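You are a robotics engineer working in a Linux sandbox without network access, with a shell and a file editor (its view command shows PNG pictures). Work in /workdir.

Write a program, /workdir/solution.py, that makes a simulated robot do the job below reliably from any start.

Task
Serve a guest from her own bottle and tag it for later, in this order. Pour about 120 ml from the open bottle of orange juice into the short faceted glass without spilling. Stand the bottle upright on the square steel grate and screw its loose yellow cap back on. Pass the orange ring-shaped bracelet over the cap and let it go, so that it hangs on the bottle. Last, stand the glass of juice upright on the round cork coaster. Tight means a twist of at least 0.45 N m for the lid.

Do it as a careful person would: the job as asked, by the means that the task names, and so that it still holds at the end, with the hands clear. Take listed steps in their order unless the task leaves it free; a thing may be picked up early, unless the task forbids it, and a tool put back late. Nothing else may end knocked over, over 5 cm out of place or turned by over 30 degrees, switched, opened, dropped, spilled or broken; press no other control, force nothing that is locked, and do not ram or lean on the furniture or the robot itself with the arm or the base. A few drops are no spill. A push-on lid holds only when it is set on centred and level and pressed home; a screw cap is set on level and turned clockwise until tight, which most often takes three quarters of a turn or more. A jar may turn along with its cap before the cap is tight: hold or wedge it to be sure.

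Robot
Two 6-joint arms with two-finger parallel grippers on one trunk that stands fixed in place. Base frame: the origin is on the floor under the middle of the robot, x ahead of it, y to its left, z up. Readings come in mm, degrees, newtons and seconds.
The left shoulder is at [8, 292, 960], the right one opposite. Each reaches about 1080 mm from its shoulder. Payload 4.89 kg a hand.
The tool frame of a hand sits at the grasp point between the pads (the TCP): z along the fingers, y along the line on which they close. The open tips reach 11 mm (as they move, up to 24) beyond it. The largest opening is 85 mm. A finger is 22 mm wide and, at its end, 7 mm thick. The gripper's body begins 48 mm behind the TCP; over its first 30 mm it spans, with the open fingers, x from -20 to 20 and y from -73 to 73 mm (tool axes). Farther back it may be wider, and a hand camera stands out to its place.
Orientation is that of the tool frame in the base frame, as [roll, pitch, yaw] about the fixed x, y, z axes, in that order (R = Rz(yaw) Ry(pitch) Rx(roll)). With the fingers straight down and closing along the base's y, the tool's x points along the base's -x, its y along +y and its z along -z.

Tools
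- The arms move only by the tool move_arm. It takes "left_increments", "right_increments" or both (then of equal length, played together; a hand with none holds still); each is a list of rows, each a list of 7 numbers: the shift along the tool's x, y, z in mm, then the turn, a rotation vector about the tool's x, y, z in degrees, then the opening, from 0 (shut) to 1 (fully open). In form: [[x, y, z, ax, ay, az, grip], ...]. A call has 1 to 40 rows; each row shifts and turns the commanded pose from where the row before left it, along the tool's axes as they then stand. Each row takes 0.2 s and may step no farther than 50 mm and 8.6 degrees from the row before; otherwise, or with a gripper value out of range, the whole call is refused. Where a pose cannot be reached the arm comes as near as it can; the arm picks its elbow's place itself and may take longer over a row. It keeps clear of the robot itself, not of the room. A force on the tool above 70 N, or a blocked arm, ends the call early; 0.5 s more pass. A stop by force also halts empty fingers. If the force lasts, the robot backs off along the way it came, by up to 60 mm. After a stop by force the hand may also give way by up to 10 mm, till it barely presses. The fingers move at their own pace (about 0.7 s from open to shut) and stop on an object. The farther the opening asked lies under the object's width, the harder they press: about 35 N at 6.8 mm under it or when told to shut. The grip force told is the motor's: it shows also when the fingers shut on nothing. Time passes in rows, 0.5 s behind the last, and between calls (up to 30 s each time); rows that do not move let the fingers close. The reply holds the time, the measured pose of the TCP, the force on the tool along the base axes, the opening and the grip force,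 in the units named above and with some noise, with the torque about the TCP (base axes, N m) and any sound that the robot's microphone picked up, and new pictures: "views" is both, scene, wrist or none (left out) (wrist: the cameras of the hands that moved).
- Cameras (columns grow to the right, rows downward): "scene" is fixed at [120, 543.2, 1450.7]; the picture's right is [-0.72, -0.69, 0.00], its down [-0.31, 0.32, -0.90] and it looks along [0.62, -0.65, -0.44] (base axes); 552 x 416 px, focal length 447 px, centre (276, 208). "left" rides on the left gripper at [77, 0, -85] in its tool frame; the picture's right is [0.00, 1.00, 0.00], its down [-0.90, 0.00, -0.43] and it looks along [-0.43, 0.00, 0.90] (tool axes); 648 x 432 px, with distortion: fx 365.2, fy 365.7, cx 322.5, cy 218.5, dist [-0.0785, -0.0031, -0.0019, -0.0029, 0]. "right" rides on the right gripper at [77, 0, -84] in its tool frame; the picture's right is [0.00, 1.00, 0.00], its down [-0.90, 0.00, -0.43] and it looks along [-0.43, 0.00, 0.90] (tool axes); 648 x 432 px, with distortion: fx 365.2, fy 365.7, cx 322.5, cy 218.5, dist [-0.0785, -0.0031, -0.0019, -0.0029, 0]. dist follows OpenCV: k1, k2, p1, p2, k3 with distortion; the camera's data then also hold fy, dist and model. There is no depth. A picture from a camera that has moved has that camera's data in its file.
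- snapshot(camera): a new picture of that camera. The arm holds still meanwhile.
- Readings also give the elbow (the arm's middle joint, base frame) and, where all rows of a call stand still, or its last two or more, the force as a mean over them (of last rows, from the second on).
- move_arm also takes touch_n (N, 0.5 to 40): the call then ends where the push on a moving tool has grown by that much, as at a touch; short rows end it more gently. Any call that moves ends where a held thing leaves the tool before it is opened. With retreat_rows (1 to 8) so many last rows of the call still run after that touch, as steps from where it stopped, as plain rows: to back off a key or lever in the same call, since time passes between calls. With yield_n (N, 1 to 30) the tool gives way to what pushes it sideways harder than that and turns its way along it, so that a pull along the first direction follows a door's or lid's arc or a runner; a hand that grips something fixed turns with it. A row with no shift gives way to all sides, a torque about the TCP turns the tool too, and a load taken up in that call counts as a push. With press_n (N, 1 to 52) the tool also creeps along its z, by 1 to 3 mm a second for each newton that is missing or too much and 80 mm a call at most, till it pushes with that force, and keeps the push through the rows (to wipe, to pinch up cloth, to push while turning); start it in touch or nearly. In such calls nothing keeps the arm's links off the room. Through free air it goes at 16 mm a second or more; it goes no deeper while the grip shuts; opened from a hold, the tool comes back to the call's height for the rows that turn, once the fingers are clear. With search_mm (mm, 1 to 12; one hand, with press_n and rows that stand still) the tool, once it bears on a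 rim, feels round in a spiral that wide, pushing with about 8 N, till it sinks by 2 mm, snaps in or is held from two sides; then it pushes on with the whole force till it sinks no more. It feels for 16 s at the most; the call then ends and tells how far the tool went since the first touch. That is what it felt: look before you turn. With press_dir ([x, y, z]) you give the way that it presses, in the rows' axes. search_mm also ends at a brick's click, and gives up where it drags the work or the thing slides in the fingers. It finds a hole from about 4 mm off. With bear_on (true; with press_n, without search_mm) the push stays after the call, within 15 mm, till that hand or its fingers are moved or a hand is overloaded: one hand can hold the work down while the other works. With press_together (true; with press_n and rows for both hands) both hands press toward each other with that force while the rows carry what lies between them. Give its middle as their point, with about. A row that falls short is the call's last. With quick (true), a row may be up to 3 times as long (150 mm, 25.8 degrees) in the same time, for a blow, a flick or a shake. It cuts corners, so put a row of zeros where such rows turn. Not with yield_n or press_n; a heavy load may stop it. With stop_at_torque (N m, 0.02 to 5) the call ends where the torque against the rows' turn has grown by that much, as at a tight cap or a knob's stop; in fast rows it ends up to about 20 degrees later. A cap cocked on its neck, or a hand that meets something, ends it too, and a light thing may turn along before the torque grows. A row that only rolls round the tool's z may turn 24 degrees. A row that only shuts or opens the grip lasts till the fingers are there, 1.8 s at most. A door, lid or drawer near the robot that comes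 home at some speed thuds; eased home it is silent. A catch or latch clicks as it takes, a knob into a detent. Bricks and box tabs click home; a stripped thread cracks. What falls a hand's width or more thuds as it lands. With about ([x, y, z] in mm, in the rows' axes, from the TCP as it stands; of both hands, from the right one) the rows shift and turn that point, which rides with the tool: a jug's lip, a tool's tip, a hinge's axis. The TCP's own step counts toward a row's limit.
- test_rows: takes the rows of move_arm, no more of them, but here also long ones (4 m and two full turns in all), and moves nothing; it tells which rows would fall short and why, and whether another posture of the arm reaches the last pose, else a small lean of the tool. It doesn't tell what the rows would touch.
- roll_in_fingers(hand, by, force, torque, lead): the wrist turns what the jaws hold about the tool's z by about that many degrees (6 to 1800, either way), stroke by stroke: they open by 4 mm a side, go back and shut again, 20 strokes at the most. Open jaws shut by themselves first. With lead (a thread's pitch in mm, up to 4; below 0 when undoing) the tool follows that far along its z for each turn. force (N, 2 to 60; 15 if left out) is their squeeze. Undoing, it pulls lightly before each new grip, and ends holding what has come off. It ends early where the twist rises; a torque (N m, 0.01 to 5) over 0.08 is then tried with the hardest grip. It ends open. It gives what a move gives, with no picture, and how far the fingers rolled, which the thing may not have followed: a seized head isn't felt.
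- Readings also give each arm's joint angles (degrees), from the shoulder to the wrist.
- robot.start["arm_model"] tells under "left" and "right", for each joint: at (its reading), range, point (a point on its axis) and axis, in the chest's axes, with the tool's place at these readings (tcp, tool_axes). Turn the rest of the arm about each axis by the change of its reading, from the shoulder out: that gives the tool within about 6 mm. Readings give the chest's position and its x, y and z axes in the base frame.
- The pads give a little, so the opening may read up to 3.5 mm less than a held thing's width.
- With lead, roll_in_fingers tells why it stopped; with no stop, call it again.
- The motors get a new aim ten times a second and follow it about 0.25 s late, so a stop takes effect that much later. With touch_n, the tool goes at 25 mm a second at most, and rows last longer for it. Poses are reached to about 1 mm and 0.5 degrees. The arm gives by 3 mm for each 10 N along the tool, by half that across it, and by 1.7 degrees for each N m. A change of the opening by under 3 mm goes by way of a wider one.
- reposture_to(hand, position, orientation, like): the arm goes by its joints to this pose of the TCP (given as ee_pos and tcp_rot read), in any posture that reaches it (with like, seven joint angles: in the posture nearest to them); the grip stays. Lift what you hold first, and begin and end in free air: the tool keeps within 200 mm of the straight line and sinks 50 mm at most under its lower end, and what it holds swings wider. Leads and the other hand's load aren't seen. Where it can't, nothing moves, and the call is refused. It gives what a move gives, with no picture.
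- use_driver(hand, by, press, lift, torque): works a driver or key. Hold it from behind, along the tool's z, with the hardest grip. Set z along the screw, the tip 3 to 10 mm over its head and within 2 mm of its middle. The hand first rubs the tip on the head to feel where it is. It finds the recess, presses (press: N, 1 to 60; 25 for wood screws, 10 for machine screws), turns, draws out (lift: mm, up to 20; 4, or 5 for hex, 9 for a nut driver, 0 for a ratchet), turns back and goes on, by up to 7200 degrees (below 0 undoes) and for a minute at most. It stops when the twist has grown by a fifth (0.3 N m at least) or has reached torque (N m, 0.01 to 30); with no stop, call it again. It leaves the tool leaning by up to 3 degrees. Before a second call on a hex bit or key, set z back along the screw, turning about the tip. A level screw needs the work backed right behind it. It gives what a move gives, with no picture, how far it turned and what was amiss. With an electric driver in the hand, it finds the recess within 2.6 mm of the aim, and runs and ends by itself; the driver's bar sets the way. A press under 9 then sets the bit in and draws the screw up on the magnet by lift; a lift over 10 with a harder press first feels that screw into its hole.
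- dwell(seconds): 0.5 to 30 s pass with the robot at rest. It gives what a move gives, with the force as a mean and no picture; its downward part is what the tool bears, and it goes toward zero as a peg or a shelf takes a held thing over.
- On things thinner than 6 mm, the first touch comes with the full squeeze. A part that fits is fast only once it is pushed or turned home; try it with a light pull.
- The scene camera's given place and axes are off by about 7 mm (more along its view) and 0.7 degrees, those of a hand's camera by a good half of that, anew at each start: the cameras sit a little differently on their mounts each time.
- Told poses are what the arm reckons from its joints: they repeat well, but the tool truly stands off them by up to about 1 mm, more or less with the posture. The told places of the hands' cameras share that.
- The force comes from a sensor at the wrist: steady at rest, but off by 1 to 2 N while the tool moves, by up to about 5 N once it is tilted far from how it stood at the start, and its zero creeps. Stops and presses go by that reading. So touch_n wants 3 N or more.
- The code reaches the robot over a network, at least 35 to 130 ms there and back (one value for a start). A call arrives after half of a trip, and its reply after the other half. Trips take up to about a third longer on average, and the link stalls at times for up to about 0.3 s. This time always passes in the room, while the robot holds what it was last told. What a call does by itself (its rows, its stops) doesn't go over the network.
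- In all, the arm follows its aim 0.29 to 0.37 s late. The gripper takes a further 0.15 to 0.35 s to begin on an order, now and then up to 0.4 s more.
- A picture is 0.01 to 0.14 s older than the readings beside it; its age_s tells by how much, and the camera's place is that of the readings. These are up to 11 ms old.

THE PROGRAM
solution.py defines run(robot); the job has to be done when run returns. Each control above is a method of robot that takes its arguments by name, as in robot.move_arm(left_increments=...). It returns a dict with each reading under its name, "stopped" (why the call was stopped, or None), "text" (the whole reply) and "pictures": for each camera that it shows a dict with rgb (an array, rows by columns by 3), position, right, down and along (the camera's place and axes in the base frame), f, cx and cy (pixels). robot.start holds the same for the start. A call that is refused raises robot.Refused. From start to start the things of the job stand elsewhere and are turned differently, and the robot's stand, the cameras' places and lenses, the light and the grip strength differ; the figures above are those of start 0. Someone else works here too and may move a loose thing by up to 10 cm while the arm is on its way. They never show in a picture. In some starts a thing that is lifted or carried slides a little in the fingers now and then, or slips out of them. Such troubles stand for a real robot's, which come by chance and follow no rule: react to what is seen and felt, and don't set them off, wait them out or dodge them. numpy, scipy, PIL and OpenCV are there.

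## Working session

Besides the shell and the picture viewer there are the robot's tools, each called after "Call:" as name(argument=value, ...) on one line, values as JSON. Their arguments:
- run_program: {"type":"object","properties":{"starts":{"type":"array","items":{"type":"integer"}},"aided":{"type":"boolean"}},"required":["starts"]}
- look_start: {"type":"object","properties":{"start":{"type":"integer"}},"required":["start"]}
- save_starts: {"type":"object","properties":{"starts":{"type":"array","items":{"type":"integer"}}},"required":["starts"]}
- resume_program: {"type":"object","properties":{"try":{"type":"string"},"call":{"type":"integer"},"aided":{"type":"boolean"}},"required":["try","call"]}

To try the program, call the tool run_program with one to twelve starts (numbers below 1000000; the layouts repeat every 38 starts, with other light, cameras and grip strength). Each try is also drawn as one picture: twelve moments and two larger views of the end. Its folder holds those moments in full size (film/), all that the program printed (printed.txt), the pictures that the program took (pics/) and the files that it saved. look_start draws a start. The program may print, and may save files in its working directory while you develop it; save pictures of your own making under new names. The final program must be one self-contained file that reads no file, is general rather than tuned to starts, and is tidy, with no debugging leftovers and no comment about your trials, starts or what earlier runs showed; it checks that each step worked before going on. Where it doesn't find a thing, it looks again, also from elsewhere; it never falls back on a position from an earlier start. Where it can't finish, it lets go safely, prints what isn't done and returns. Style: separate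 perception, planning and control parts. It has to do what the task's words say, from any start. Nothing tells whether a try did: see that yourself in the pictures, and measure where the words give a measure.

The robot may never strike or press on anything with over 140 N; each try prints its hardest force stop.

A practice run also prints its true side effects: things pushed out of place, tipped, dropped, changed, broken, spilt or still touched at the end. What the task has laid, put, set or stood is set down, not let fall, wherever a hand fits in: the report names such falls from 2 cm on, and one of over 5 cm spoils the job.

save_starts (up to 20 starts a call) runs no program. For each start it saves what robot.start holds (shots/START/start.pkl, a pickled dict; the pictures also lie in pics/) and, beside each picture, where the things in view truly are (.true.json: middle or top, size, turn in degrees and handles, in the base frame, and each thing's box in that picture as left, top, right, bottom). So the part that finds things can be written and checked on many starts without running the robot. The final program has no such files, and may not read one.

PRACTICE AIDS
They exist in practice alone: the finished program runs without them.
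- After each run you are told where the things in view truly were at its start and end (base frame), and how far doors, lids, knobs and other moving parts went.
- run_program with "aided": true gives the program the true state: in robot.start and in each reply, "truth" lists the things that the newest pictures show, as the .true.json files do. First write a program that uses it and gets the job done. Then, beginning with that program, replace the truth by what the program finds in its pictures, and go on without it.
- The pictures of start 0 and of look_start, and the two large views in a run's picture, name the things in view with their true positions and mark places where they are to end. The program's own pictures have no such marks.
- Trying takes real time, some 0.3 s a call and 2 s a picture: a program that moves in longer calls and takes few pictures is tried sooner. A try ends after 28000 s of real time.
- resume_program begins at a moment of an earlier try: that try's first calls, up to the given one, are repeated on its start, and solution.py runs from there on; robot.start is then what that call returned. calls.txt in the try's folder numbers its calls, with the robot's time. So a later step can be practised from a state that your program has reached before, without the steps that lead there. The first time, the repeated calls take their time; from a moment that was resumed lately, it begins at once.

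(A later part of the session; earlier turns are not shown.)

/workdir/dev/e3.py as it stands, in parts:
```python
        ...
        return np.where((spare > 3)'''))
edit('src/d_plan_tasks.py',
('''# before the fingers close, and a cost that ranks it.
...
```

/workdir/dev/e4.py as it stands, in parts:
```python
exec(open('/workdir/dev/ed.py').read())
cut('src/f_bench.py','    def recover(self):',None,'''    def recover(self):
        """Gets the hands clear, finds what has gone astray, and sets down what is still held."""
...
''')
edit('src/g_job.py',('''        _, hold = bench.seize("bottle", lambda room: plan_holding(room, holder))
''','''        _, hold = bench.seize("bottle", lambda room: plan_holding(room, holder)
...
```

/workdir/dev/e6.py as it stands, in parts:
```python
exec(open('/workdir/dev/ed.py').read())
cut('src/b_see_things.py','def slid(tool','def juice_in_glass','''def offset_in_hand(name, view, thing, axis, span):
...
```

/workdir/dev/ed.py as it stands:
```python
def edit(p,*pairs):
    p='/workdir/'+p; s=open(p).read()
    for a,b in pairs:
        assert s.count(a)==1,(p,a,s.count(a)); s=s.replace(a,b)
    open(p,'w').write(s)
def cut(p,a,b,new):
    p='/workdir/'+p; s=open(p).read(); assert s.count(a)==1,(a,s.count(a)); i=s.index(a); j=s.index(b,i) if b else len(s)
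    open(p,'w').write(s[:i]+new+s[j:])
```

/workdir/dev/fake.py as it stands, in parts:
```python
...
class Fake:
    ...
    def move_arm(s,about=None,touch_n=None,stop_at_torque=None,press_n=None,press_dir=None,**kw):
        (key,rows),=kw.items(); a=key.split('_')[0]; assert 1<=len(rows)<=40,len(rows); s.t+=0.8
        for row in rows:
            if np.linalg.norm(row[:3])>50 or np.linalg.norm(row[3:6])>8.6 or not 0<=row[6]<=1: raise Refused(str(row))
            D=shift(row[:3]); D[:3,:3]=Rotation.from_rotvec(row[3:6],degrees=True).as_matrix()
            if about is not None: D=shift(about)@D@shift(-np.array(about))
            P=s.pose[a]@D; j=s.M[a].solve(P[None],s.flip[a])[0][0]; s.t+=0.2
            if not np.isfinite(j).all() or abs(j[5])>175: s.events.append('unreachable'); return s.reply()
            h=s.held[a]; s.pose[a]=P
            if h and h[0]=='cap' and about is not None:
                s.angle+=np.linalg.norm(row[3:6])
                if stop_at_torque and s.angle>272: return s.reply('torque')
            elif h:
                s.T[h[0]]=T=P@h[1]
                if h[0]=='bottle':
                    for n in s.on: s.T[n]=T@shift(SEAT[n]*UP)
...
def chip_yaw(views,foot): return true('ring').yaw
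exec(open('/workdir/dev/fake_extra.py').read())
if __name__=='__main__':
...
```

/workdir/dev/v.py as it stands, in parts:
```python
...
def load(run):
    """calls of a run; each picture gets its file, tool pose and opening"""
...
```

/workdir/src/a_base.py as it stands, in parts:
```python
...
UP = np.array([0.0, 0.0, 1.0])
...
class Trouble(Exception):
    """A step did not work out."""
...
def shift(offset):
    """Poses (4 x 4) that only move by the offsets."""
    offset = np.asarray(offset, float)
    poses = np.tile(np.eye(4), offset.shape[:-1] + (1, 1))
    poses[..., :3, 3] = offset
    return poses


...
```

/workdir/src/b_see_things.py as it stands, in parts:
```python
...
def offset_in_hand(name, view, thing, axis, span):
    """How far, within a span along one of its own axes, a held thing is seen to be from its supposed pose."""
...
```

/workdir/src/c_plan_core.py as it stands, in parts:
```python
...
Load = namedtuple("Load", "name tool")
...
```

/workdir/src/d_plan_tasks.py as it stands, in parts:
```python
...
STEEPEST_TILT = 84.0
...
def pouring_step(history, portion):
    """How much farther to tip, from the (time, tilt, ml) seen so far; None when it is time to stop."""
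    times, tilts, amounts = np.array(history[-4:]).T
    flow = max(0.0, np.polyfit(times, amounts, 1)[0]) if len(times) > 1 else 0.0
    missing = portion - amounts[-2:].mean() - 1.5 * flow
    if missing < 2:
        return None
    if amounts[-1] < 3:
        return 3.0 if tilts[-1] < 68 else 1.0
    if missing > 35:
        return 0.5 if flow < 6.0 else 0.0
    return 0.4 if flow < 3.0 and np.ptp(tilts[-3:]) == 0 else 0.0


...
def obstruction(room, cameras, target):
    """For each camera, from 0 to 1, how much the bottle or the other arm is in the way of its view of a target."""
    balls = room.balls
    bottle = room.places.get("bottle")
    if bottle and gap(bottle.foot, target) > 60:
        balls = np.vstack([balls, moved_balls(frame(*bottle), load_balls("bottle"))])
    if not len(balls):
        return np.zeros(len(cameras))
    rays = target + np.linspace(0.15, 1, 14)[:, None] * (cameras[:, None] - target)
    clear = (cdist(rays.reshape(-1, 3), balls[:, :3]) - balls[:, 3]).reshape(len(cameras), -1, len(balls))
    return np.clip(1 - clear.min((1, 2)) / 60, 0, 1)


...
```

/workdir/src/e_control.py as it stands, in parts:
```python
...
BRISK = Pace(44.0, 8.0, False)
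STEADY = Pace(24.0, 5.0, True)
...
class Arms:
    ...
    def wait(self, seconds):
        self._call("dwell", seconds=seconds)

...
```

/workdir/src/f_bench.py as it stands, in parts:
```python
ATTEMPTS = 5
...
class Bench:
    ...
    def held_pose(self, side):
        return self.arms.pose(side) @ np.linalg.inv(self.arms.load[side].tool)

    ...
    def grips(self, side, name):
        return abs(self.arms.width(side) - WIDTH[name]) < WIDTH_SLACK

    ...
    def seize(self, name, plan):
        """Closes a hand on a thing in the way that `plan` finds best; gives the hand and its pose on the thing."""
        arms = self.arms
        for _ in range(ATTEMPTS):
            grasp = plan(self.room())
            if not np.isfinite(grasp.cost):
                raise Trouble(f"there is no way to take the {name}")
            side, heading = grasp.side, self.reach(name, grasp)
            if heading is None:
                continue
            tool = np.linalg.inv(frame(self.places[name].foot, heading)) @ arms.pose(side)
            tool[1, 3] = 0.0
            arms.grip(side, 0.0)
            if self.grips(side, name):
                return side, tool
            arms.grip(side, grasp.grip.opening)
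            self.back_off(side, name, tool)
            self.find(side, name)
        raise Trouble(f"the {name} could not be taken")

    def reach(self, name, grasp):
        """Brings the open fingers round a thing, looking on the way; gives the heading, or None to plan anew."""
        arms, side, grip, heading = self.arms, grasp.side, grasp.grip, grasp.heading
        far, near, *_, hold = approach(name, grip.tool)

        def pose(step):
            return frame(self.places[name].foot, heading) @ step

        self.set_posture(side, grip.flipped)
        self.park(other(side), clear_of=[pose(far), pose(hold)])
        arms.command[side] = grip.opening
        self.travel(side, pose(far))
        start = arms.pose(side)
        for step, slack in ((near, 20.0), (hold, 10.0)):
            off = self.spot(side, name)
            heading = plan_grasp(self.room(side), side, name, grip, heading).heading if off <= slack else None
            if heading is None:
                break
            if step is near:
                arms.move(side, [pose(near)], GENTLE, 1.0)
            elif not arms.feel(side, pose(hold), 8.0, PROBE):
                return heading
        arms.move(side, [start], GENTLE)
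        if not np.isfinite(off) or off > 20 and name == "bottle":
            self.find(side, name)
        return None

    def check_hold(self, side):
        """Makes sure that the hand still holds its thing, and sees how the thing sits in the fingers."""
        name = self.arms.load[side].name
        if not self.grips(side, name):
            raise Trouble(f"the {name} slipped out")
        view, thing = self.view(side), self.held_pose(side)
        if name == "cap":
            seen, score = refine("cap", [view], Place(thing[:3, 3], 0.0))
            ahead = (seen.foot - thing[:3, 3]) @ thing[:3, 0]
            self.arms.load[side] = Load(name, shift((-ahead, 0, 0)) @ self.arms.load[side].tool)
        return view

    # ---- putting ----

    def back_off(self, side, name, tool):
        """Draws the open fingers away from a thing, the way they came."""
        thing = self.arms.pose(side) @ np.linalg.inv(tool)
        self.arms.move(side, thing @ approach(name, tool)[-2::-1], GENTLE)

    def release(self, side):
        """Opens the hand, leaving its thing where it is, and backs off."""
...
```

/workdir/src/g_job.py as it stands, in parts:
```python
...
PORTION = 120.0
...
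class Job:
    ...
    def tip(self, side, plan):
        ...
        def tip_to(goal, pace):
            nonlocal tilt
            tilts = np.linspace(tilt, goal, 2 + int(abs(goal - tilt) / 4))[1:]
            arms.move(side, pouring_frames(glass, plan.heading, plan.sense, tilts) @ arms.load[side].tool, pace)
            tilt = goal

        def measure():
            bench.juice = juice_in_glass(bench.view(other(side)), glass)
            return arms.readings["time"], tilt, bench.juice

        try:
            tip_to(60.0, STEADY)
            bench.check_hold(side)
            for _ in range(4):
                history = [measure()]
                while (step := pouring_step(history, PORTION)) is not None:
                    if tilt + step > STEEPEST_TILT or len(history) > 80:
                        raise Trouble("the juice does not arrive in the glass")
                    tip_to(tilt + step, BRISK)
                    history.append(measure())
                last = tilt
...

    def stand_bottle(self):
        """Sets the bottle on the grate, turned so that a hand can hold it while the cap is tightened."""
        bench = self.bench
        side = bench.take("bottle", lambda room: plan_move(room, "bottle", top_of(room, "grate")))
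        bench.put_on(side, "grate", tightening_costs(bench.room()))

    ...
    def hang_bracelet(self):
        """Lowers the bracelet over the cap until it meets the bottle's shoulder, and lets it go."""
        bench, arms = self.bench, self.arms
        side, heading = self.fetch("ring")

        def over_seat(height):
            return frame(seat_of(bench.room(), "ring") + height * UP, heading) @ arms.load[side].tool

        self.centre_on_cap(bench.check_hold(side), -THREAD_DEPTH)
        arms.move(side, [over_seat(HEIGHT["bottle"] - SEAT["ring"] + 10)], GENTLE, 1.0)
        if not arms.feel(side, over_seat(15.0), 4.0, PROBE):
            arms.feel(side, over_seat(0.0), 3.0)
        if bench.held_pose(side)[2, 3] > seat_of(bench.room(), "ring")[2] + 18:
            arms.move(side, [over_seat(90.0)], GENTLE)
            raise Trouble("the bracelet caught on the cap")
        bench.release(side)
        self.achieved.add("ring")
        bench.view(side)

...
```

```bash
cd /workdir && cat > dev/e7.py <<'E'
exec(open('/workdir/dev/ed.py').read())
edit('src/d_plan_tasks.py',('    if not len(balls):\n','    if not len(balls) or not len(cameras):\n'),('- 1.5 * flow','- 0.9 * flow'))
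cut('src/f_bench.py','    def check_hold(self, side):','    # ---- putting ----','''    def check_hold(self, side):
        """Makes sure that the hand still holds its thing, and sees how far down it has slid; gives the view."""
        name, tool = self.arms.load[side]
        if not self.grips(side, name):
            raise Trouble(f"the {name} slipped out")
        view = self.view(side)
        if name != "glass":
            slide, score = offset_in_hand(name, view, self.held_pose(side), UP, (-20, 4))
            if score > 0.3 and abs(slide) > 2.5:
                self.arms.load[side] = Load(name, shift(-slide * UP) @ tool)
            elif score <= 0.3 and name == "cap":
                raise Trouble("the cap sits askew in the fingers")
        return view

''')
edit('src/f_bench.py',('''            if self.grips(side, name):
                return side, tool
''','''            if self.grips(side, name):
                return side, self.true_hold(side, name, tool)
'''),
('''    def reach(self, name, grasp):''','''    def true_hold(self, side, name, tool):
        """The tool's pose on a thing that it has just closed on, with the depth of the grip taken from a look."""
        if name == "glass":
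            return tool
        thing = self.arms.pose(side) @ np.linalg.inv(tool)
        ahead, score = offset_in_hand(name, self.view(side), thing, np.eye(3)[0], (-10, 10))
        return shift((-ahead, 0, 0)) @ tool if score > 0.3 else tool

    def reach(self, name, grasp):'''))
cut('src/g_job.py','''        try:
            tip_to(60.0''','    def stand_bottle','''        def fill():
            history = [measure()]
            while (step := pouring_step(history, PORTION)) is not None:
                if tilt + step > STEEPEST_TILT or len(history) > 80:
                    raise Trouble("the juice does not arrive in the glass")
                if len(history) % 4 == 1:
                    bench.check_hold(side)
                tip_to(tilt + step, BRISK)
                history.append(measure())

        try:
            tip_to(60.0, STEADY)
            for round_ in range(ATTEMPTS):
                fill()
                last = tilt
                tip_to(last - 12, BRISK)
                arms.wait(3.0)
                if measure()[2] > PORTION - 10 - 2 * round_:
                    self.achieved.add("poured")
                    return
                tip_to(last - 0.5, STEADY)
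            raise Trouble("the glass does not fill")
        finally:
            tip_to(0.0, STEADY)

''')
edit('src/g_job.py',('[2] + 18:','[2] + 30:'))
edit('dev/fake.py',("s.events.append('unreachable')","s.events.append('unreachable %s %s %s'%(a,j,[f.name for f in traceback.extract_stack()[-9:-4]]))"))
open('/workdir/dev/fake_extra.py','w').write("def offset_in_hand(*a): return 0.0,0.6\n")
E
python dev/e7.py; timeout 550 python dev/fake.py 0 0 0 5 10 13 14 18 19 34 37 | cut -c1-420
```

```text
5 ok ml 121 t 332 calls 131 cpu 8 ["unreachable left [  27.7    nan    nan    nan   90.  -154.3] ['run', 'work', 'tighten_cap', 'back_off', 'move']"] ['Setback: the left arm fell short by 21 mm and 0 degrees.']
10 ok ml 121 t 313 calls 126 cpu 7  
13 ok ml 121 t 353 calls 143 cpu 9  ['Setback: the glass does not stay in one place.']
14 FAILED ml 121 t 280 calls 138 cpu 5 ["unreachable right [ 25.  nan  nan  nan  90. 132.] ['run', 'work', 'tighten_cap', 'back_off', 'move']", "unreachable right [ 25.  nan  nan  nan  90. 132.] ['run', 'work', 'recover', 'free_hands', 'move']", "unreachable right [ 25.  nan  nan  nan  90. 132.] ['run', 'work', 'recover', 'free_hands', 'move']", "unreachable right [ 25.  nan  nan  nan  90. 132.] ['run', 'work', 'reco
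18 ok ml 121 t 312 calls 129 cpu 6 ["unreachable left [ 14.9   nan   nan   nan 101.1  47.1] ['run', 'work', 'tighten_cap', 'back_off', 'move']", "unreachable left [ 14.9   nan   nan   nan 101.1  47.1] ['work', 'tighten_cap', 'back_off', 'move', 'follow']", "unreachable left [ 14.9   nan   nan   nan 101.1  47.1] ['run', 'work', 'tighten_cap', 'back_off', 'move']"] 
19 FAILED ml 121 t 641 calls 232 cpu 12  ['Setback: the coaster does not stay in one place.', 'Setback: the coaster does not stay in one place.', 'Setback: the coaster does not stay in one place.', 'Setback: the coaster does not stay in one place.', 'Setback: the coaster does not stay in one place.']
34 ok ml 121 t 317 calls 131 cpu 7 ["unreachable left [  24.4    nan    nan    nan   90.  -157.6] ['run', 'work', 'tighten_cap', 'back_off', 'move']"] ['Setback: the left arm fell short by 21 mm and 0 degrees.']
37 ok ml 121 t 309 calls 127 cpu 6 ["unreachable right [ 22.9   nan   nan   nan  90.  129.9] ['run', 'work', 'tighten_cap', 'back_off', 'move']", "unreachable right [ 22.9   nan   nan   nan  90.  129.9] ['work', 'tighten_cap', 'back_off', 'move', 'follow']", "unreachable right [ 22.9   nan   nan   nan  90.  129.9] ['run', 'work', 'tighten_cap', 'back_off', 'move']"] 
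```

```bash
cd /workdir; wc -l src/*.py dev/*.py; ls runs | tail -20
```

```text
   128 src/a_base.py
   225 src/b_see_core.py
   249 src/b_see_things.py
   259 src/c_plan_core.py
   401 src/d_plan_tasks.py
   139 src/e_control.py
   368 src/f_bench.py
   292 src/g_job.py
     6 dev/build.py
    13 dev/cam0.py
    56 dev/ctl0.py
    56 dev/e1.py
    12 dev/e2.py
   385 dev/e3.py
    15 dev/e4.py
    29 dev/e5.py
    17 dev/e6.py
    61 dev/e7.py
     8 dev/ed.py
    97 dev/fake.py
     1 dev/fake_extra.py
    87 dev/kin0.py
    11 dev/mont.py
     7 dev/p.py
    15 dev/sheet.py
    39 dev/spy.py
    30 dev/t1.py
    16 dev/t10.py
    13 dev/t11.py
    13 dev/t12.py
    11 dev/t13.py
    10 dev/t14.py
     9 dev/t15.py
     7 dev/t16.py
     6 dev/t2.py
    10 dev/t20.py
     8 dev/t21.py
    13 dev/t22.py
    48 dev/t23.py
    24 dev/t24.py
     8 dev/t25.py
    14 dev/t26.py
    11 dev/t27.py
     6 dev/t28.py
    10 dev/t29.py
    13 dev/t3.py
    19 dev/t30.py
     9 dev/t31.py
    22 dev/t32.py
    12 dev/t33.py
    14 dev/t34.py
    35 dev/t4.py
    12 dev/t5.py
    29 dev/t6.py
    13 dev/t7.py
    20 dev/t8.py
     8 dev/t9.py
    70 dev/trace.py
    22 dev/u.py
    83 dev/v.py
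    18 dev/x_survey.py
  3642 total
008_start5
008_start6
008_start7
008_start8
008_start9
009_start0
009_start2
009_start5
010_start10
010_start2
010_start3
010_start8
011_start1
011_start2
011_start3
011_start8
012_start1
012_start20
012_start3
012_start8
```

```bash
cd /workdir; cat src/a_base.py src/e_control.py
```

```text
"""Serve a guest from her own bottle and tag it for later.

The robot pours the juice, stands the bottle on the grate, screws its cap on, hangs the bracelet
on it and stands the glass on the coaster.  The file has five parts: shapes and geometry,
perception, planning, control, and the job itself.  Units are mm, degrees, N and ml.
"""
import copy
import itertools
import math
from collections import namedtuple

import cv2
import numpy as np
from scipy.spatial import ConvexHull
from scipy.spatial.distance import cdist
from scipy.spatial.transform import Rotation

# ======================================================================================
# Shapes and geometry
# ======================================================================================

SIDES = ("left", "right")
UP = np.array([0.0, 0.0, 1.0])
TABLE = 900.0                       # height of the counter
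FULL_OPENING = 85.0

# The size of each thing: its height, and the radius that its foot print fits in.
HEIGHT = {"bottle": 238.0, "glass": 90.0, "cap": 15.0, "ring": 14.0, "coaster": 6.0, "grate": 14.0}
RADIUS = {"bottle": 42.0, "glass": 42.0, "cap": 20.5, "ring": 35.0, "coaster": 50.0, "grate": 92.0}
VESSELS = ("bottle", "glass")
GRATE_SIDE = 136.0
BOTTLE_MOUTH = 232.0                # height of the open bottle
MOUTH_RADIUS = 16.0
SEAT = {"cap": 225.0, "ring": 181.0}  # how high over the bottle's foot each comes to lie when it is laid on

# Where a thing stands: the middle of its foot, and how it is turned.
Place = namedtuple("Place", "foot yaw")


class Trouble(Exception):
    """A step did not work out."""


def other(side):
    return SIDES[1 - SIDES.index(side)]


def wrap(angle, period=360.0):
    return (angle + period / 2) % period - period / 2


def unit(v):
    v = np.asarray(v, float)
    return v / np.maximum(np.linalg.norm(v, axis=-1, keepdims=True), 1e-9)


def dot(a, b):
    return (a * b).sum(-1)


def gap(a, b):
    """Distance of two points on the floor plan."""
    return math.hypot(a[0] - b[0], a[1] - b[1])


def bearing(v):
    return np.degrees(np.arctan2(v[..., 1], v[..., 0]))


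def direction(heading):
    h = np.radians(heading)
    return np.stack([np.cos(h), np.sin(h), np.zeros_like(h)], -1)


def shift(offset):
    """Poses (4 x 4) that only move by the offsets."""
    offset = np.asarray(offset, float)
    poses = np.tile(np.eye(4), offset.shape[:-1] + (1, 1))
    poses[..., :3, 3] = offset
    return poses


def spin(axis, degrees):
    """Poses that only turn about an axis through the origin."""
    vector = np.asarray(degrees, float)[..., None] * unit(axis)
    poses = shift(np.zeros_like(vector))
    turns = Rotation.from_rotvec(vector.reshape(-1, 3), degrees=True).as_matrix()
    poses[..., :3, :3] = turns.reshape(vector.shape + (3,))
    return poses


def frame(foot, heading):
    """Upright frames at a foot point, with x along the heading."""
    return shift(foot) @ spin(UP, heading)


def transform(poses, points):
    """The points (M x 3) as each of the poses places them."""
    return points @ np.swapaxes(poses[..., :3, :3], -1, -2) + poses[..., None, :3, 3]


def turn_between(a, b):
    """Rotation vector from pose a to pose b, in the axes of a."""
    return Rotation.from_matrix(a[:3, :3].T @ b[:3, :3]).as_rotvec(degrees=True)


def tool_pose(dip, camera_up, ahead=0.0, up=0.0):
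    """The tool in an upright frame: the fingers point along x, `dip` below level, and close level."""
    z = np.array([math.cos(math.radians(dip)), 0.0, -math.sin(math.radians(dip))])
    y = np.array([0.0, -1.0 if camera_up else 1.0, 0.0])
    pose = shift([ahead, 0.0, up])
    pose[:3, :3] = np.column_stack([np.cross(y, z), y, z])
    return pose


def between(a, b, fractions, twist=0.0):
    """Poses on the straight way from a to b; `twist` adds a roll about the tool's z."""
    fractions = np.asarray(fractions, float)
    turns = Rotation.from_rotvec(fractions[:, None] * turn_between(a, b), degrees=True).as_matrix()
    poses = shift(a[:3, 3] + fractions[:, None] * (b[:3, 3] - a[:3, 3]))
    poses[:, :3, :3] = a[:3, :3] @ turns
    return poses @ spin(UP, twist * fractions)


def tip_reach(opening):
    """How far the finger tips stand out beyond the TCP."""
    return math.sqrt(57.0 ** 2 - (opening / 2 - 5.5) ** 2) - 32.8

# ======================================================================================
# Control
# ======================================================================================

# The most that one row moves (mm, degrees), and whether moves start and end softly.
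Pace = namedtuple("Pace", "shift turn soft")
BRISK = Pace(44.0, 8.0, False)
STEADY = Pace(24.0, 5.0, True)
GENTLE = Pace(12.0, 3.0, True)
PROBE = Pace(5.0, 2.0, False)
CREEP = Pace(1.6, 1.0, False)
ROWS_PER_CALL = 40


class Arms:
    """Moves the two arms along given poses and keeps their latest readings."""

    def __init__(self, robot):
        self.robot, self.readings = robot, robot.start
        self.models = {side: ArmModel(robot.start, side) for side in SIDES}
        self.command = {side: FULL_OPENING for side in SIDES}
        self.load = {side: None for side in SIDES}

    def _call(self, control, **arguments):
        try:
            self.readings = getattr(self.robot, control)(**arguments)
        except self.robot.Refused as refusal:
            raise Trouble(f"{control} was refused: {refusal}") from refusal
        return self.readings["stopped"]

    def pose(self, side):
        pose = shift(self.readings[side + "_ee_pos"])
        pose[:3, :3] = Rotation.from_euler("xyz", self.readings[side + "_tcp_rot"], degrees=True).as_matrix()
        return pose

    def width(self, side):
        return self.readings[side + "_grip_width"]

    def force(self, side):
        return np.array(self.readings.get(side + "_mean force", self.readings[side + "_ft_force"]))

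    def twist(self, side, point):
        """The torque on the tool about the upright through a point, in N m."""
        lever = (self.pose(side)[:3, 3] - point) / 1000
        return self.readings[side + "_torque"][2] + np.cross(lever, self.force(side))[2]

    def is_shut(self, side):
        return self.command[side] == 0

    def roll(self, side):
        return self.readings[side + "_joint angles"][6]

    def stance(self, side):
        flipped = self.readings[side + "_joint angles"][5] < 0
        return Stance(side, flipped, self.width(side), self.load[side])

    def wait(self, seconds):
        self._call("dwell", seconds=seconds)

    def picture(self, side):
        return self.robot.snapshot(camera=side)["pictures"][side]

    def send(self, side, poses, **options):
        """One call that steps through the poses; tells why it stopped early, if it did."""
        rows, now = [], self.pose(side)
        for pose in poses:
            step = now[:3, :3].T @ (pose[:3, 3] - now[:3, 3])
            rows.append([*step.tolist(), *turn_between(now, pose).tolist(), self.command[side] / FULL_OPENING])
            now = pose
        return self._call("move_arm", **{side + "_increments": rows}, **options)

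    def follow(self, side, path, pace, **options):
        """Goes along a path of poses at a pace; tells why it stopped early, if it did."""
        path = [self.pose(side), *path]
        spans = [max(np.linalg.norm(b[:3, 3] - a[:3, 3]) / pace.shift,
                     np.linalg.norm(turn_between(a, b)) / pace.turn, 1e-6) for a, b in zip(path, path[1:])]
        clock = np.concatenate([[0.0], np.cumsum(spans)])
        calls = math.ceil(clock[-1] / (ROWS_PER_CALL - 5))
        count = math.ceil(clock[-1] / calls) + (4 if pace.soft else 0)
        row = np.arange(count) + 0.5
        speed = np.minimum(1, np.minimum(row, count - row) / 4) if pace.soft else np.ones(count)
        for call in range(calls):
            marks = np.interp((call + np.cumsum(speed) / speed.sum()) * clock[-1] / calls, clock, range(len(path)))
            legs = np.minimum(marks.astype(int), len(path) - 2)
            poses = [between(path[i], path[i + 1], [mark - i])[0] for i, mark in zip(legs, marks)]
            stopped = self.send(side, poses, **options)
            if stopped:
                return stopped
            self._make_good(side, poses[-1], 3.0)
        return None

    def _make_good(self, side, goal, tolerance):
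        """Takes up what is left between the tool and its goal."""
        now = self.pose(side)
        off, turned = np.linalg.norm(goal[:3, 3] - now[:3, 3]), np.linalg.norm(turn_between(now, goal))
        if off > 20 or turned > 6:
            raise Trouble(f"the {side} arm fell short by {off:.0f} mm and {turned:.0f} degrees")
        if off > tolerance or turned > tolerance * 0.6:
            self.send(side, between(now, goal, (0.5, 1.0)))

    def move(self, side, path, pace, tolerance=3.0):
        """Goes along a path that should be free, to within the tolerance."""
        stopped = self.follow(side, path, pace)
        if stopped:
            raise Trouble(f"the {side} arm was {stopped}")
        self._make_good(side, path[-1], tolerance)

    def feel(self, side, goal, newtons, pace=CREEP):
        """Creeps toward the goal until the tool meets something; tells whether it did."""
        stopped = self.follow(side, [goal], pace, touch_n=newtons)
        if stopped and "as much as was asked" not in stopped:
            raise Trouble(f"the {side} arm was {stopped}")
        return stopped is not None

    def screw(self, side, point, degrees, until=None):
        """Turns clockwise about the upright through a point; tells whether the twist stopped it.

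        With a twist to go on `until`, it presses down as well, to follow the thread.
        """
        tool, count = self.pose(side), math.ceil(degrees / 5.0)
        up, about = tool[:3, :3].T @ UP, tool[:3, :3].T @ (point - tool[:3, 3])
        row = [0.0, 0.0, 0.0, *(-up * degrees / count).tolist(), self.command[side] / FULL_OPENING]
        options = dict(press_n=8.0, press_dir=(-up).tolist(), stop_at_torque=until) if until else {}
        return bool(self._call("move_arm", **{side + "_increments": [row] * count}, about=about.tolist(), **options))

    def grip(self, side, opening):
        self.command[side] = float(np.clip(opening, 0.0, FULL_OPENING))
        self.send(side, [self.pose(side)])
        return self.width(side)

    def reposture(self, side, pose, flipped):
        joints = self.models[side].solve(pose[None], flipped)[0][0].tolist()
        angles = Rotation.from_matrix(pose[:3, :3]).as_euler("xyz", degrees=True)
        self._call("reposture_to", hand=side, position=pose[:3, 3].tolist(), orientation=angles.tolist(),
                   like=joints[:2] + [0.0] + joints[2:])
        if self.stance(side).flipped != flipped:
            raise Trouble(f"the {side} wrist did not change its posture")
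```

```bash
cd /workdir; cat src/c_plan_core.py
```

```text
# ======================================================================================
# Planning
# ======================================================================================

# The shoulders are level with the counter, which curves round to the left one: a wider outward
# swing than this would bring a shoulder's housing against its edge.
OUTWARD_SWING = {"left": -20.0, "right": -45.0}


class ArmModel:
    """Closed-form kinematics of one arm, read off the robot's own description of it.

    The wrist has two postures.  Plain, it reaches farthest with the fingers pointing down;
    flipped, it stays above a level tool, which is how things are taken from the side.
    """

    def __init__(self, start, side):
        model, used = start["arm_model"][side], [0, 1, 3, 4, 5, 6]
        chest = np.array(start["chest position"], float)
        points = np.array(model["point"])[used] + chest
        axes = unit(np.array(model["axis"])[used])
        tcp, tool = np.array(model["tcp"]) + chest, np.array(model["tool_axes"]).T
        normal = axes[1]
        self.limits = np.array(model["range"])[used]
        self.middle = self.limits.mean(1)
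        self.limits[0, 0] = OUTWARD_SWING[side]
        self.base = points[0]
        self.hand_length = (tcp - points[4]) @ tool[:, 2]
        wrist = tcp - self.hand_length * tool[:, 2]
        self.offsets = (np.vstack([points[1:4], wrist]) - self.base) @ normal
        self.wrist_link = (wrist - points[4]) @ axes[4]
        upper, fore = (v - (v @ normal) * normal for v in np.diff(points[1:4], axis=0))
        self.upper, self.fore = np.linalg.norm(upper), np.linalg.norm(fore)
        self.handed = np.sign(np.cross(normal, UP) @ (wrist - self.base))
        self.plain = np.sign(np.cross(normal, tool[:, 2]) @ axes[4])
        self.senses = np.sign([axes[0] @ UP, 1, axes[2] @ normal, axes[3] @ normal, 1, axes[5] @ tool[:, 2]])
        self.zero = np.array(model["at"])[used] - self._angles(normal, upper, fore, axes[4], tool)

    def _angles(self, normal, upper, fore, wrist_axis, tool):
        def angle(a, b, axis):
            return np.degrees(np.arctan2(dot(np.cross(a, b), axis), dot(a, b)))

        x, z = tool[..., 0], tool[..., 2]
        return self.senses * np.stack([
            bearing(normal), angle(UP, upper, normal), angle(upper, fore, normal),
            angle(fore, wrist_axis, normal), angle(normal, z, wrist_axis), angle(wrist_axis, x, z)], -1)

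    def solve(self, poses, flipped):
        """Joint angles (NaN where out of reach) and the corners of the arm from shoulder to wrist."""
        z = poses[..., :3, 2]
        wrist = poses[..., :3, 3] - self.hand_length * z
        out = wrist - self.base
        with np.errstate(invalid="ignore"):
            radius = np.hypot(out[..., 0], out[..., 1])
            swing = np.degrees(np.arccos(self.offsets[3] / np.where(radius > 170, radius, np.nan)))
            normal = direction(bearing(out) + self.handed * swing)
            wrist_axis = unit(np.cross(normal, z)) * self.plain * (-1 if flipped else 1)
            span = out - self.wrist_link * wrist_axis - self.offsets[3] * normal
            length = np.linalg.norm(span, axis=-1, keepdims=True)
            along = (self.upper ** 2 - self.fore ** 2 + length ** 2) / (2 * length)
            rise = np.sqrt(self.upper ** 2 - along ** 2)
            upper = (along * span - self.handed * rise * np.cross(normal, span)) / length
            joints = self.zero + self._angles(normal, upper, span - upper, wrist_axis, poses[..., :3, :3])
            joints = self.middle + wrap(joints - self.middle)
        planar = [0 * upper, upper, upper, span, span]
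        corners = [self.base + v + self.offsets[i] * normal for v, i in zip(planar, (0, 0, 1, 2, 3))]
        return joints, np.stack(corners + [wrist], -2)


def _link_balls():
    """Balls along the arm: the weights of its corners for each, and the radii."""
    rows, radii = [], []
    for link, first, count, radius in ((0, 0.25, 5, 58.0), (2, 0, 8, 46.0), (3, 0, 3, 52.0), (4, 0.5, 2, 52.0)):
        for t in np.linspace(first, 1, count):
            rows.append((1 - t) * np.eye(6)[link] + t * np.eye(6)[link + 1])
            radii.append(radius)
    return np.array(rows), np.array(radii)


LINK_WEIGHTS, LINK_RADII = _link_balls()
UPPER_ARM_BALLS = 5
LONG_LINK_BALLS = 11                # those of the upper arm and forearm, which the hand may hit


def hand_balls(opening):
    """Balls (x, y, z, radius) that fill the gripper and its camera, in the tool frame."""
    tip, half = tip_reach(opening), opening / 2
    pairs = [(7, half + 4, tip - 4, 4), (-7, half + 4, tip - 4, 4), (0, half + 8, tip - 22, 11),
             (0, half + 14, tip - 42, 15), (0, half / 2 + 33, -58, 19), (0, 20, -68, 20),
             (-46, 8, -92, 9), (-46, 8, -108, 9)]
    singles = [(0, 0, -105, 38), (0, 0, -135, 39), (0, 0, -170, 41), (0, 0, -205, 42),
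               (55, 0, -108, 11), (83, 0, -96, 22)]
    return np.array(pairs + [(x, -y, z, r) for x, y, z, r in pairs] + singles, float)


def load_balls(name):
    """Points on the outside of a thing, as balls of no size, in its own frame."""
    outline = {"bottle": ((36, 0), (41, 12), (41, 85), (41, 160), (29, 190), (20, 212), (18, 232)),
               "glass": ((30, 0), (42, 60), (42, 90))}.get(name, ((RADIUS[name], 0),))
    around = direction(np.arange(0.0, 360.0, 45.0))
    points = np.vstack([radius * around + height * UP for radius, height in outline])
    return np.column_stack([points, np.zeros(len(points))])


def moved_balls(pose, balls):
    return np.column_stack([transform(pose, balls[:, :3]), balls[:, 3]])


def cylinders_of(name, place):
    """Upright cylinders (x, y, top, radius) that together enclose a standing thing."""
    if name == "bottle":
        parts = [(0, 0, 172, RADIUS[name]), (0, 0, 196, 34), (0, 0, HEIGHT[name], 23)]
    elif name == "grate":
        parts = [(x, y, HEIGHT[name], 21) for x in (-50, 50) for y in (-50, 50)] + [(0, 0, HEIGHT[name], 70)]
    else:
        parts = [(0, 0, HEIGHT[name], RADIUS[name])]
    return moved_balls(frame(*place), np.array(parts, float))


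# A thing in a hand: its name and the tool's pose in the thing's frame.
Load = namedtuple("Load", "name tool")
# All that decides how much room an arm takes, apart from the pose of its tool.
Stance = namedtuple("Stance", "side flipped opening load")


class Room:
    """Tells what arm poses cost: infinite where out of reach or in something's way."""

    POST = (0.0, 0.0, 3000.0, 70.0)  # the robot's own column, as a cylinder

    def __init__(self, models, places, floor=TABLE, balls=np.zeros((0, 4))):
        self.models, self.places, self.floor, self.balls = models, dict(places), floor, balls

    def without(self, *names):
        return Room(self.models, {n: p for n, p in self.places.items() if n not in names}, self.floor, self.balls)

    def having(self, name, place):
        return Room(self.models, {**self.places, name: place}, self.floor, self.balls)

    def beside(self, stance, poses):
        """This room with an arm standing in all of the poses."""
        _, centres, radii = self._body(stance, np.reshape(poses, (-1, 4, 4)))
        balls = np.column_stack([centres.reshape(-1, 3), np.tile(radii, len(centres))])
        return Room(self.models, self.places, self.floor, np.vstack([self.balls, balls[np.isfinite(balls[:, 0])]]))

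    def _body(self, stance, poses):
        joints, corners = self.models[stance.side].solve(poses, stance.flipped)
        balls = hand_balls(stance.opening)
        if stance.load:
            balls = np.vstack([balls, moved_balls(np.linalg.inv(stance.load.tool), load_balls(stance.load.name))])
        centres = np.concatenate([LINK_WEIGHTS @ corners, transform(poses, balls[:, :3])], -2)
        return joints, centres, np.concatenate([LINK_RADII, balls[:, 3]])

    def _strain(self, side, joints):
        limits = self.models[side].limits
        spare = np.minimum(joints - limits[:, 0], limits[:, 1] - joints).min(-1)
        elbow, wrist = joints[..., 2], np.abs(np.sin(np.radians(joints[..., 4])))
        cost = np.maximum(0, 1 - elbow / 40) ** 2 * 4 + np.maximum(0, 1 - wrist / 0.7) ** 2 * 3
        cost += np.maximum(0, 1 - (limits[5, 1] - np.abs(joints[..., 5])) / 16) ** 2 * 2
        return np.where((spare > 3) & (elbow > 9) & (elbow < 152) & (wrist > 0.25), cost, np.inf)

    def _crowding(self, centres, radii):
        cylinders = np.vstack([self.POST, *itertools.starmap(cylinders_of, self.places.items())])
        flat = centres.reshape(-1, 3)
        aside = cdist(flat[:, :2], cylinders[:, :2]) - cylinders[:, 3]
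        above = flat[:, 2:] - cylinders[:, 2]
        apart = np.hypot(np.maximum(aside, 0), np.maximum(above, 0)) + np.minimum(np.maximum(aside, above), 0)
        things = (apart.min(1).reshape(len(centres), -1) - radii).min(1)
        table = (centres[..., 2] - radii - self.floor + np.where(radii > 5, -4.0, 1.0))[:, UPPER_ARM_BALLS:]
        links, hand = centres[:, :LONG_LINK_BALLS], centres[:, len(LINK_RADII):]
        own = np.linalg.norm(links[:, :, None] - hand[:, None], axis=-1)
        own = (own - radii[:LONG_LINK_BALLS, None] - radii[len(LINK_RADII):]).min((1, 2))
        robot = own + 10
        if len(self.balls):
            apart = (cdist(flat, self.balls[:, :3]) - self.balls[:, 3]).min(1)
            robot = np.minimum(robot, (apart.reshape(len(centres), -1) - radii).min(1))
        cost = np.maximum(0, 1 - things / 35) ** 2 * 2 + np.maximum(0, 1 - robot / 70) ** 2 * 2
        return np.where((things > 6) & (table.min(1) > 0) & (robot > 20), cost, np.inf)

    def cost(self, stance, ways):
        """The cost of each way (N x K poses): that of its worst pose."""
        joints, centres, radii = self._body(stance, ways)
        cost = self._strain(stance.side, joints)
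        cost[(np.abs(np.diff(joints, axis=1)) > 170).any((1, 2))] = np.inf
        open_ways = np.flatnonzero(np.isfinite(cost).all(1))
        for batch in np.array_split(open_ways, 1 + len(open_ways) * ways.shape[1] // 200):
            if len(batch):
                cost[batch] += self._crowding(np.concatenate(centres[batch]), radii).reshape(len(batch), -1)
        return cost.max(1)

    def leg(self, stance, a, b, swing):
        """Closely spaced poses from a to b, rolling the long way round if the wrist needs it.

        The tool goes straight, or with `swing` the wrist goes on an arc round the shoulder.
        """
        model = self.models[stance.side]

        def poses(twist):
            turn = np.linalg.norm(turn_between(a, b)) + abs(twist)
            count = 2 + int(max(np.linalg.norm(b[:3, 3] - a[:3, 3]) / 20, turn / (4 if swing else 6)))
            path = between(a, b, np.linspace(0, 1, count), twist)
            if swing:
                wrists = (path[:, :3, 3] - model.hand_length * path[:, :3, 2] - model.base) * [1, 1, 0]
                radii, angles = (np.linspace(*ends[[0, -1]], count)
                                 for ends in (np.linalg.norm(wrists, axis=1), bearing(wrists)))
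                path[:, :3, 3] += radii[:, None] * direction(angles) - wrists
            return path

        direct = poses(0.0)
        roll = model.solve(direct, stance.flipped)[0][:, 5]
        jump = np.nansum(np.diff(roll) - wrap(np.diff(roll)))
        if abs(jump) > 180 and not (stance.load and stance.load.name in VESSELS):
            return poses(jump * model.senses[5])
        return direct

    def _risk(self, load, path):
        """What it costs to carry a thing high up, or over the glass."""
        feet = transform(path, np.linalg.inv(load.tool)[None, :3, 3])[:, 0]
        risk = np.sum(feet[:, 2] - TABLE) / (600 if load.name in VESSELS else 3000)
        if "glass" in self.places:
            risk += 0.3 * np.sum(np.linalg.norm((feet - self.places["glass"].foot)[:, :2], axis=1) < 90)
        return risk

    def route(self, stance, start, goal):
        """A free path of closely spaced poses from start to goal, or None."""
        base = self.models[stance.side].base

        def aside(pose, lift, pull):
            return shift(lift * UP - pull * unit((pose[:3, 3] - base) * [1, 1, 0])) @ pose

        def detours():
            yield []
            for lift, pull in sorted(itertools.product((0, 50, 110, 180, 260, 330), (0, 90, 180, 280)), key=sum)[1:]:
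                top = min(start[2, 3], goal[2, 3]) + lift
                yield [aside(pose, max(0, top - pose[2, 3]), pull) for pose in (start, goal)]
            chance = np.random.default_rng(0)
            for tried in range(160):
                middle = shift(chance.normal(0, 130, 3) * [1, 1, 0]) @ between(start, goal, [chance.random()])[0]
                lifts = chance.uniform(0, (200, 300, 200)) * (tried >= 20)
                corners = [aside(pose, lift, chance.uniform(0, 120)) for pose, lift in zip((start, middle, goal), lifts)]
                yield corners if tried >= 20 else [middle]

        ends = self.cost(stance, np.array([[start], [goal]]))
        if not np.isfinite(ends[1]):
            return None
        best, best_cost = None, np.inf
        for tried, (corners, swing) in enumerate(itertools.product(detours(), (False, True))):
            corners = [start] + corners + [goal]
            path = np.concatenate([self.leg(stance, a, b, swing)[1:] for a, b in zip(corners, corners[1:])])
            cost = 0.02 * len(path) + (self._risk(stance.load, path) if stance.load else 0.0)
            if cost + ends[1] < best_cost:
                away = np.linalg.norm(path[:, :3, 3] - start[:3, 3], axis=1) > (0 if np.isfinite(ends[0]) else 30)
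                away[-1] = True
                cost += self.cost(stance, path[None, away.argmax():])[0]
                if cost < best_cost:
                    best, best_cost = path, cost
            if best is not None and tried >= 87:
                break
        return best
```

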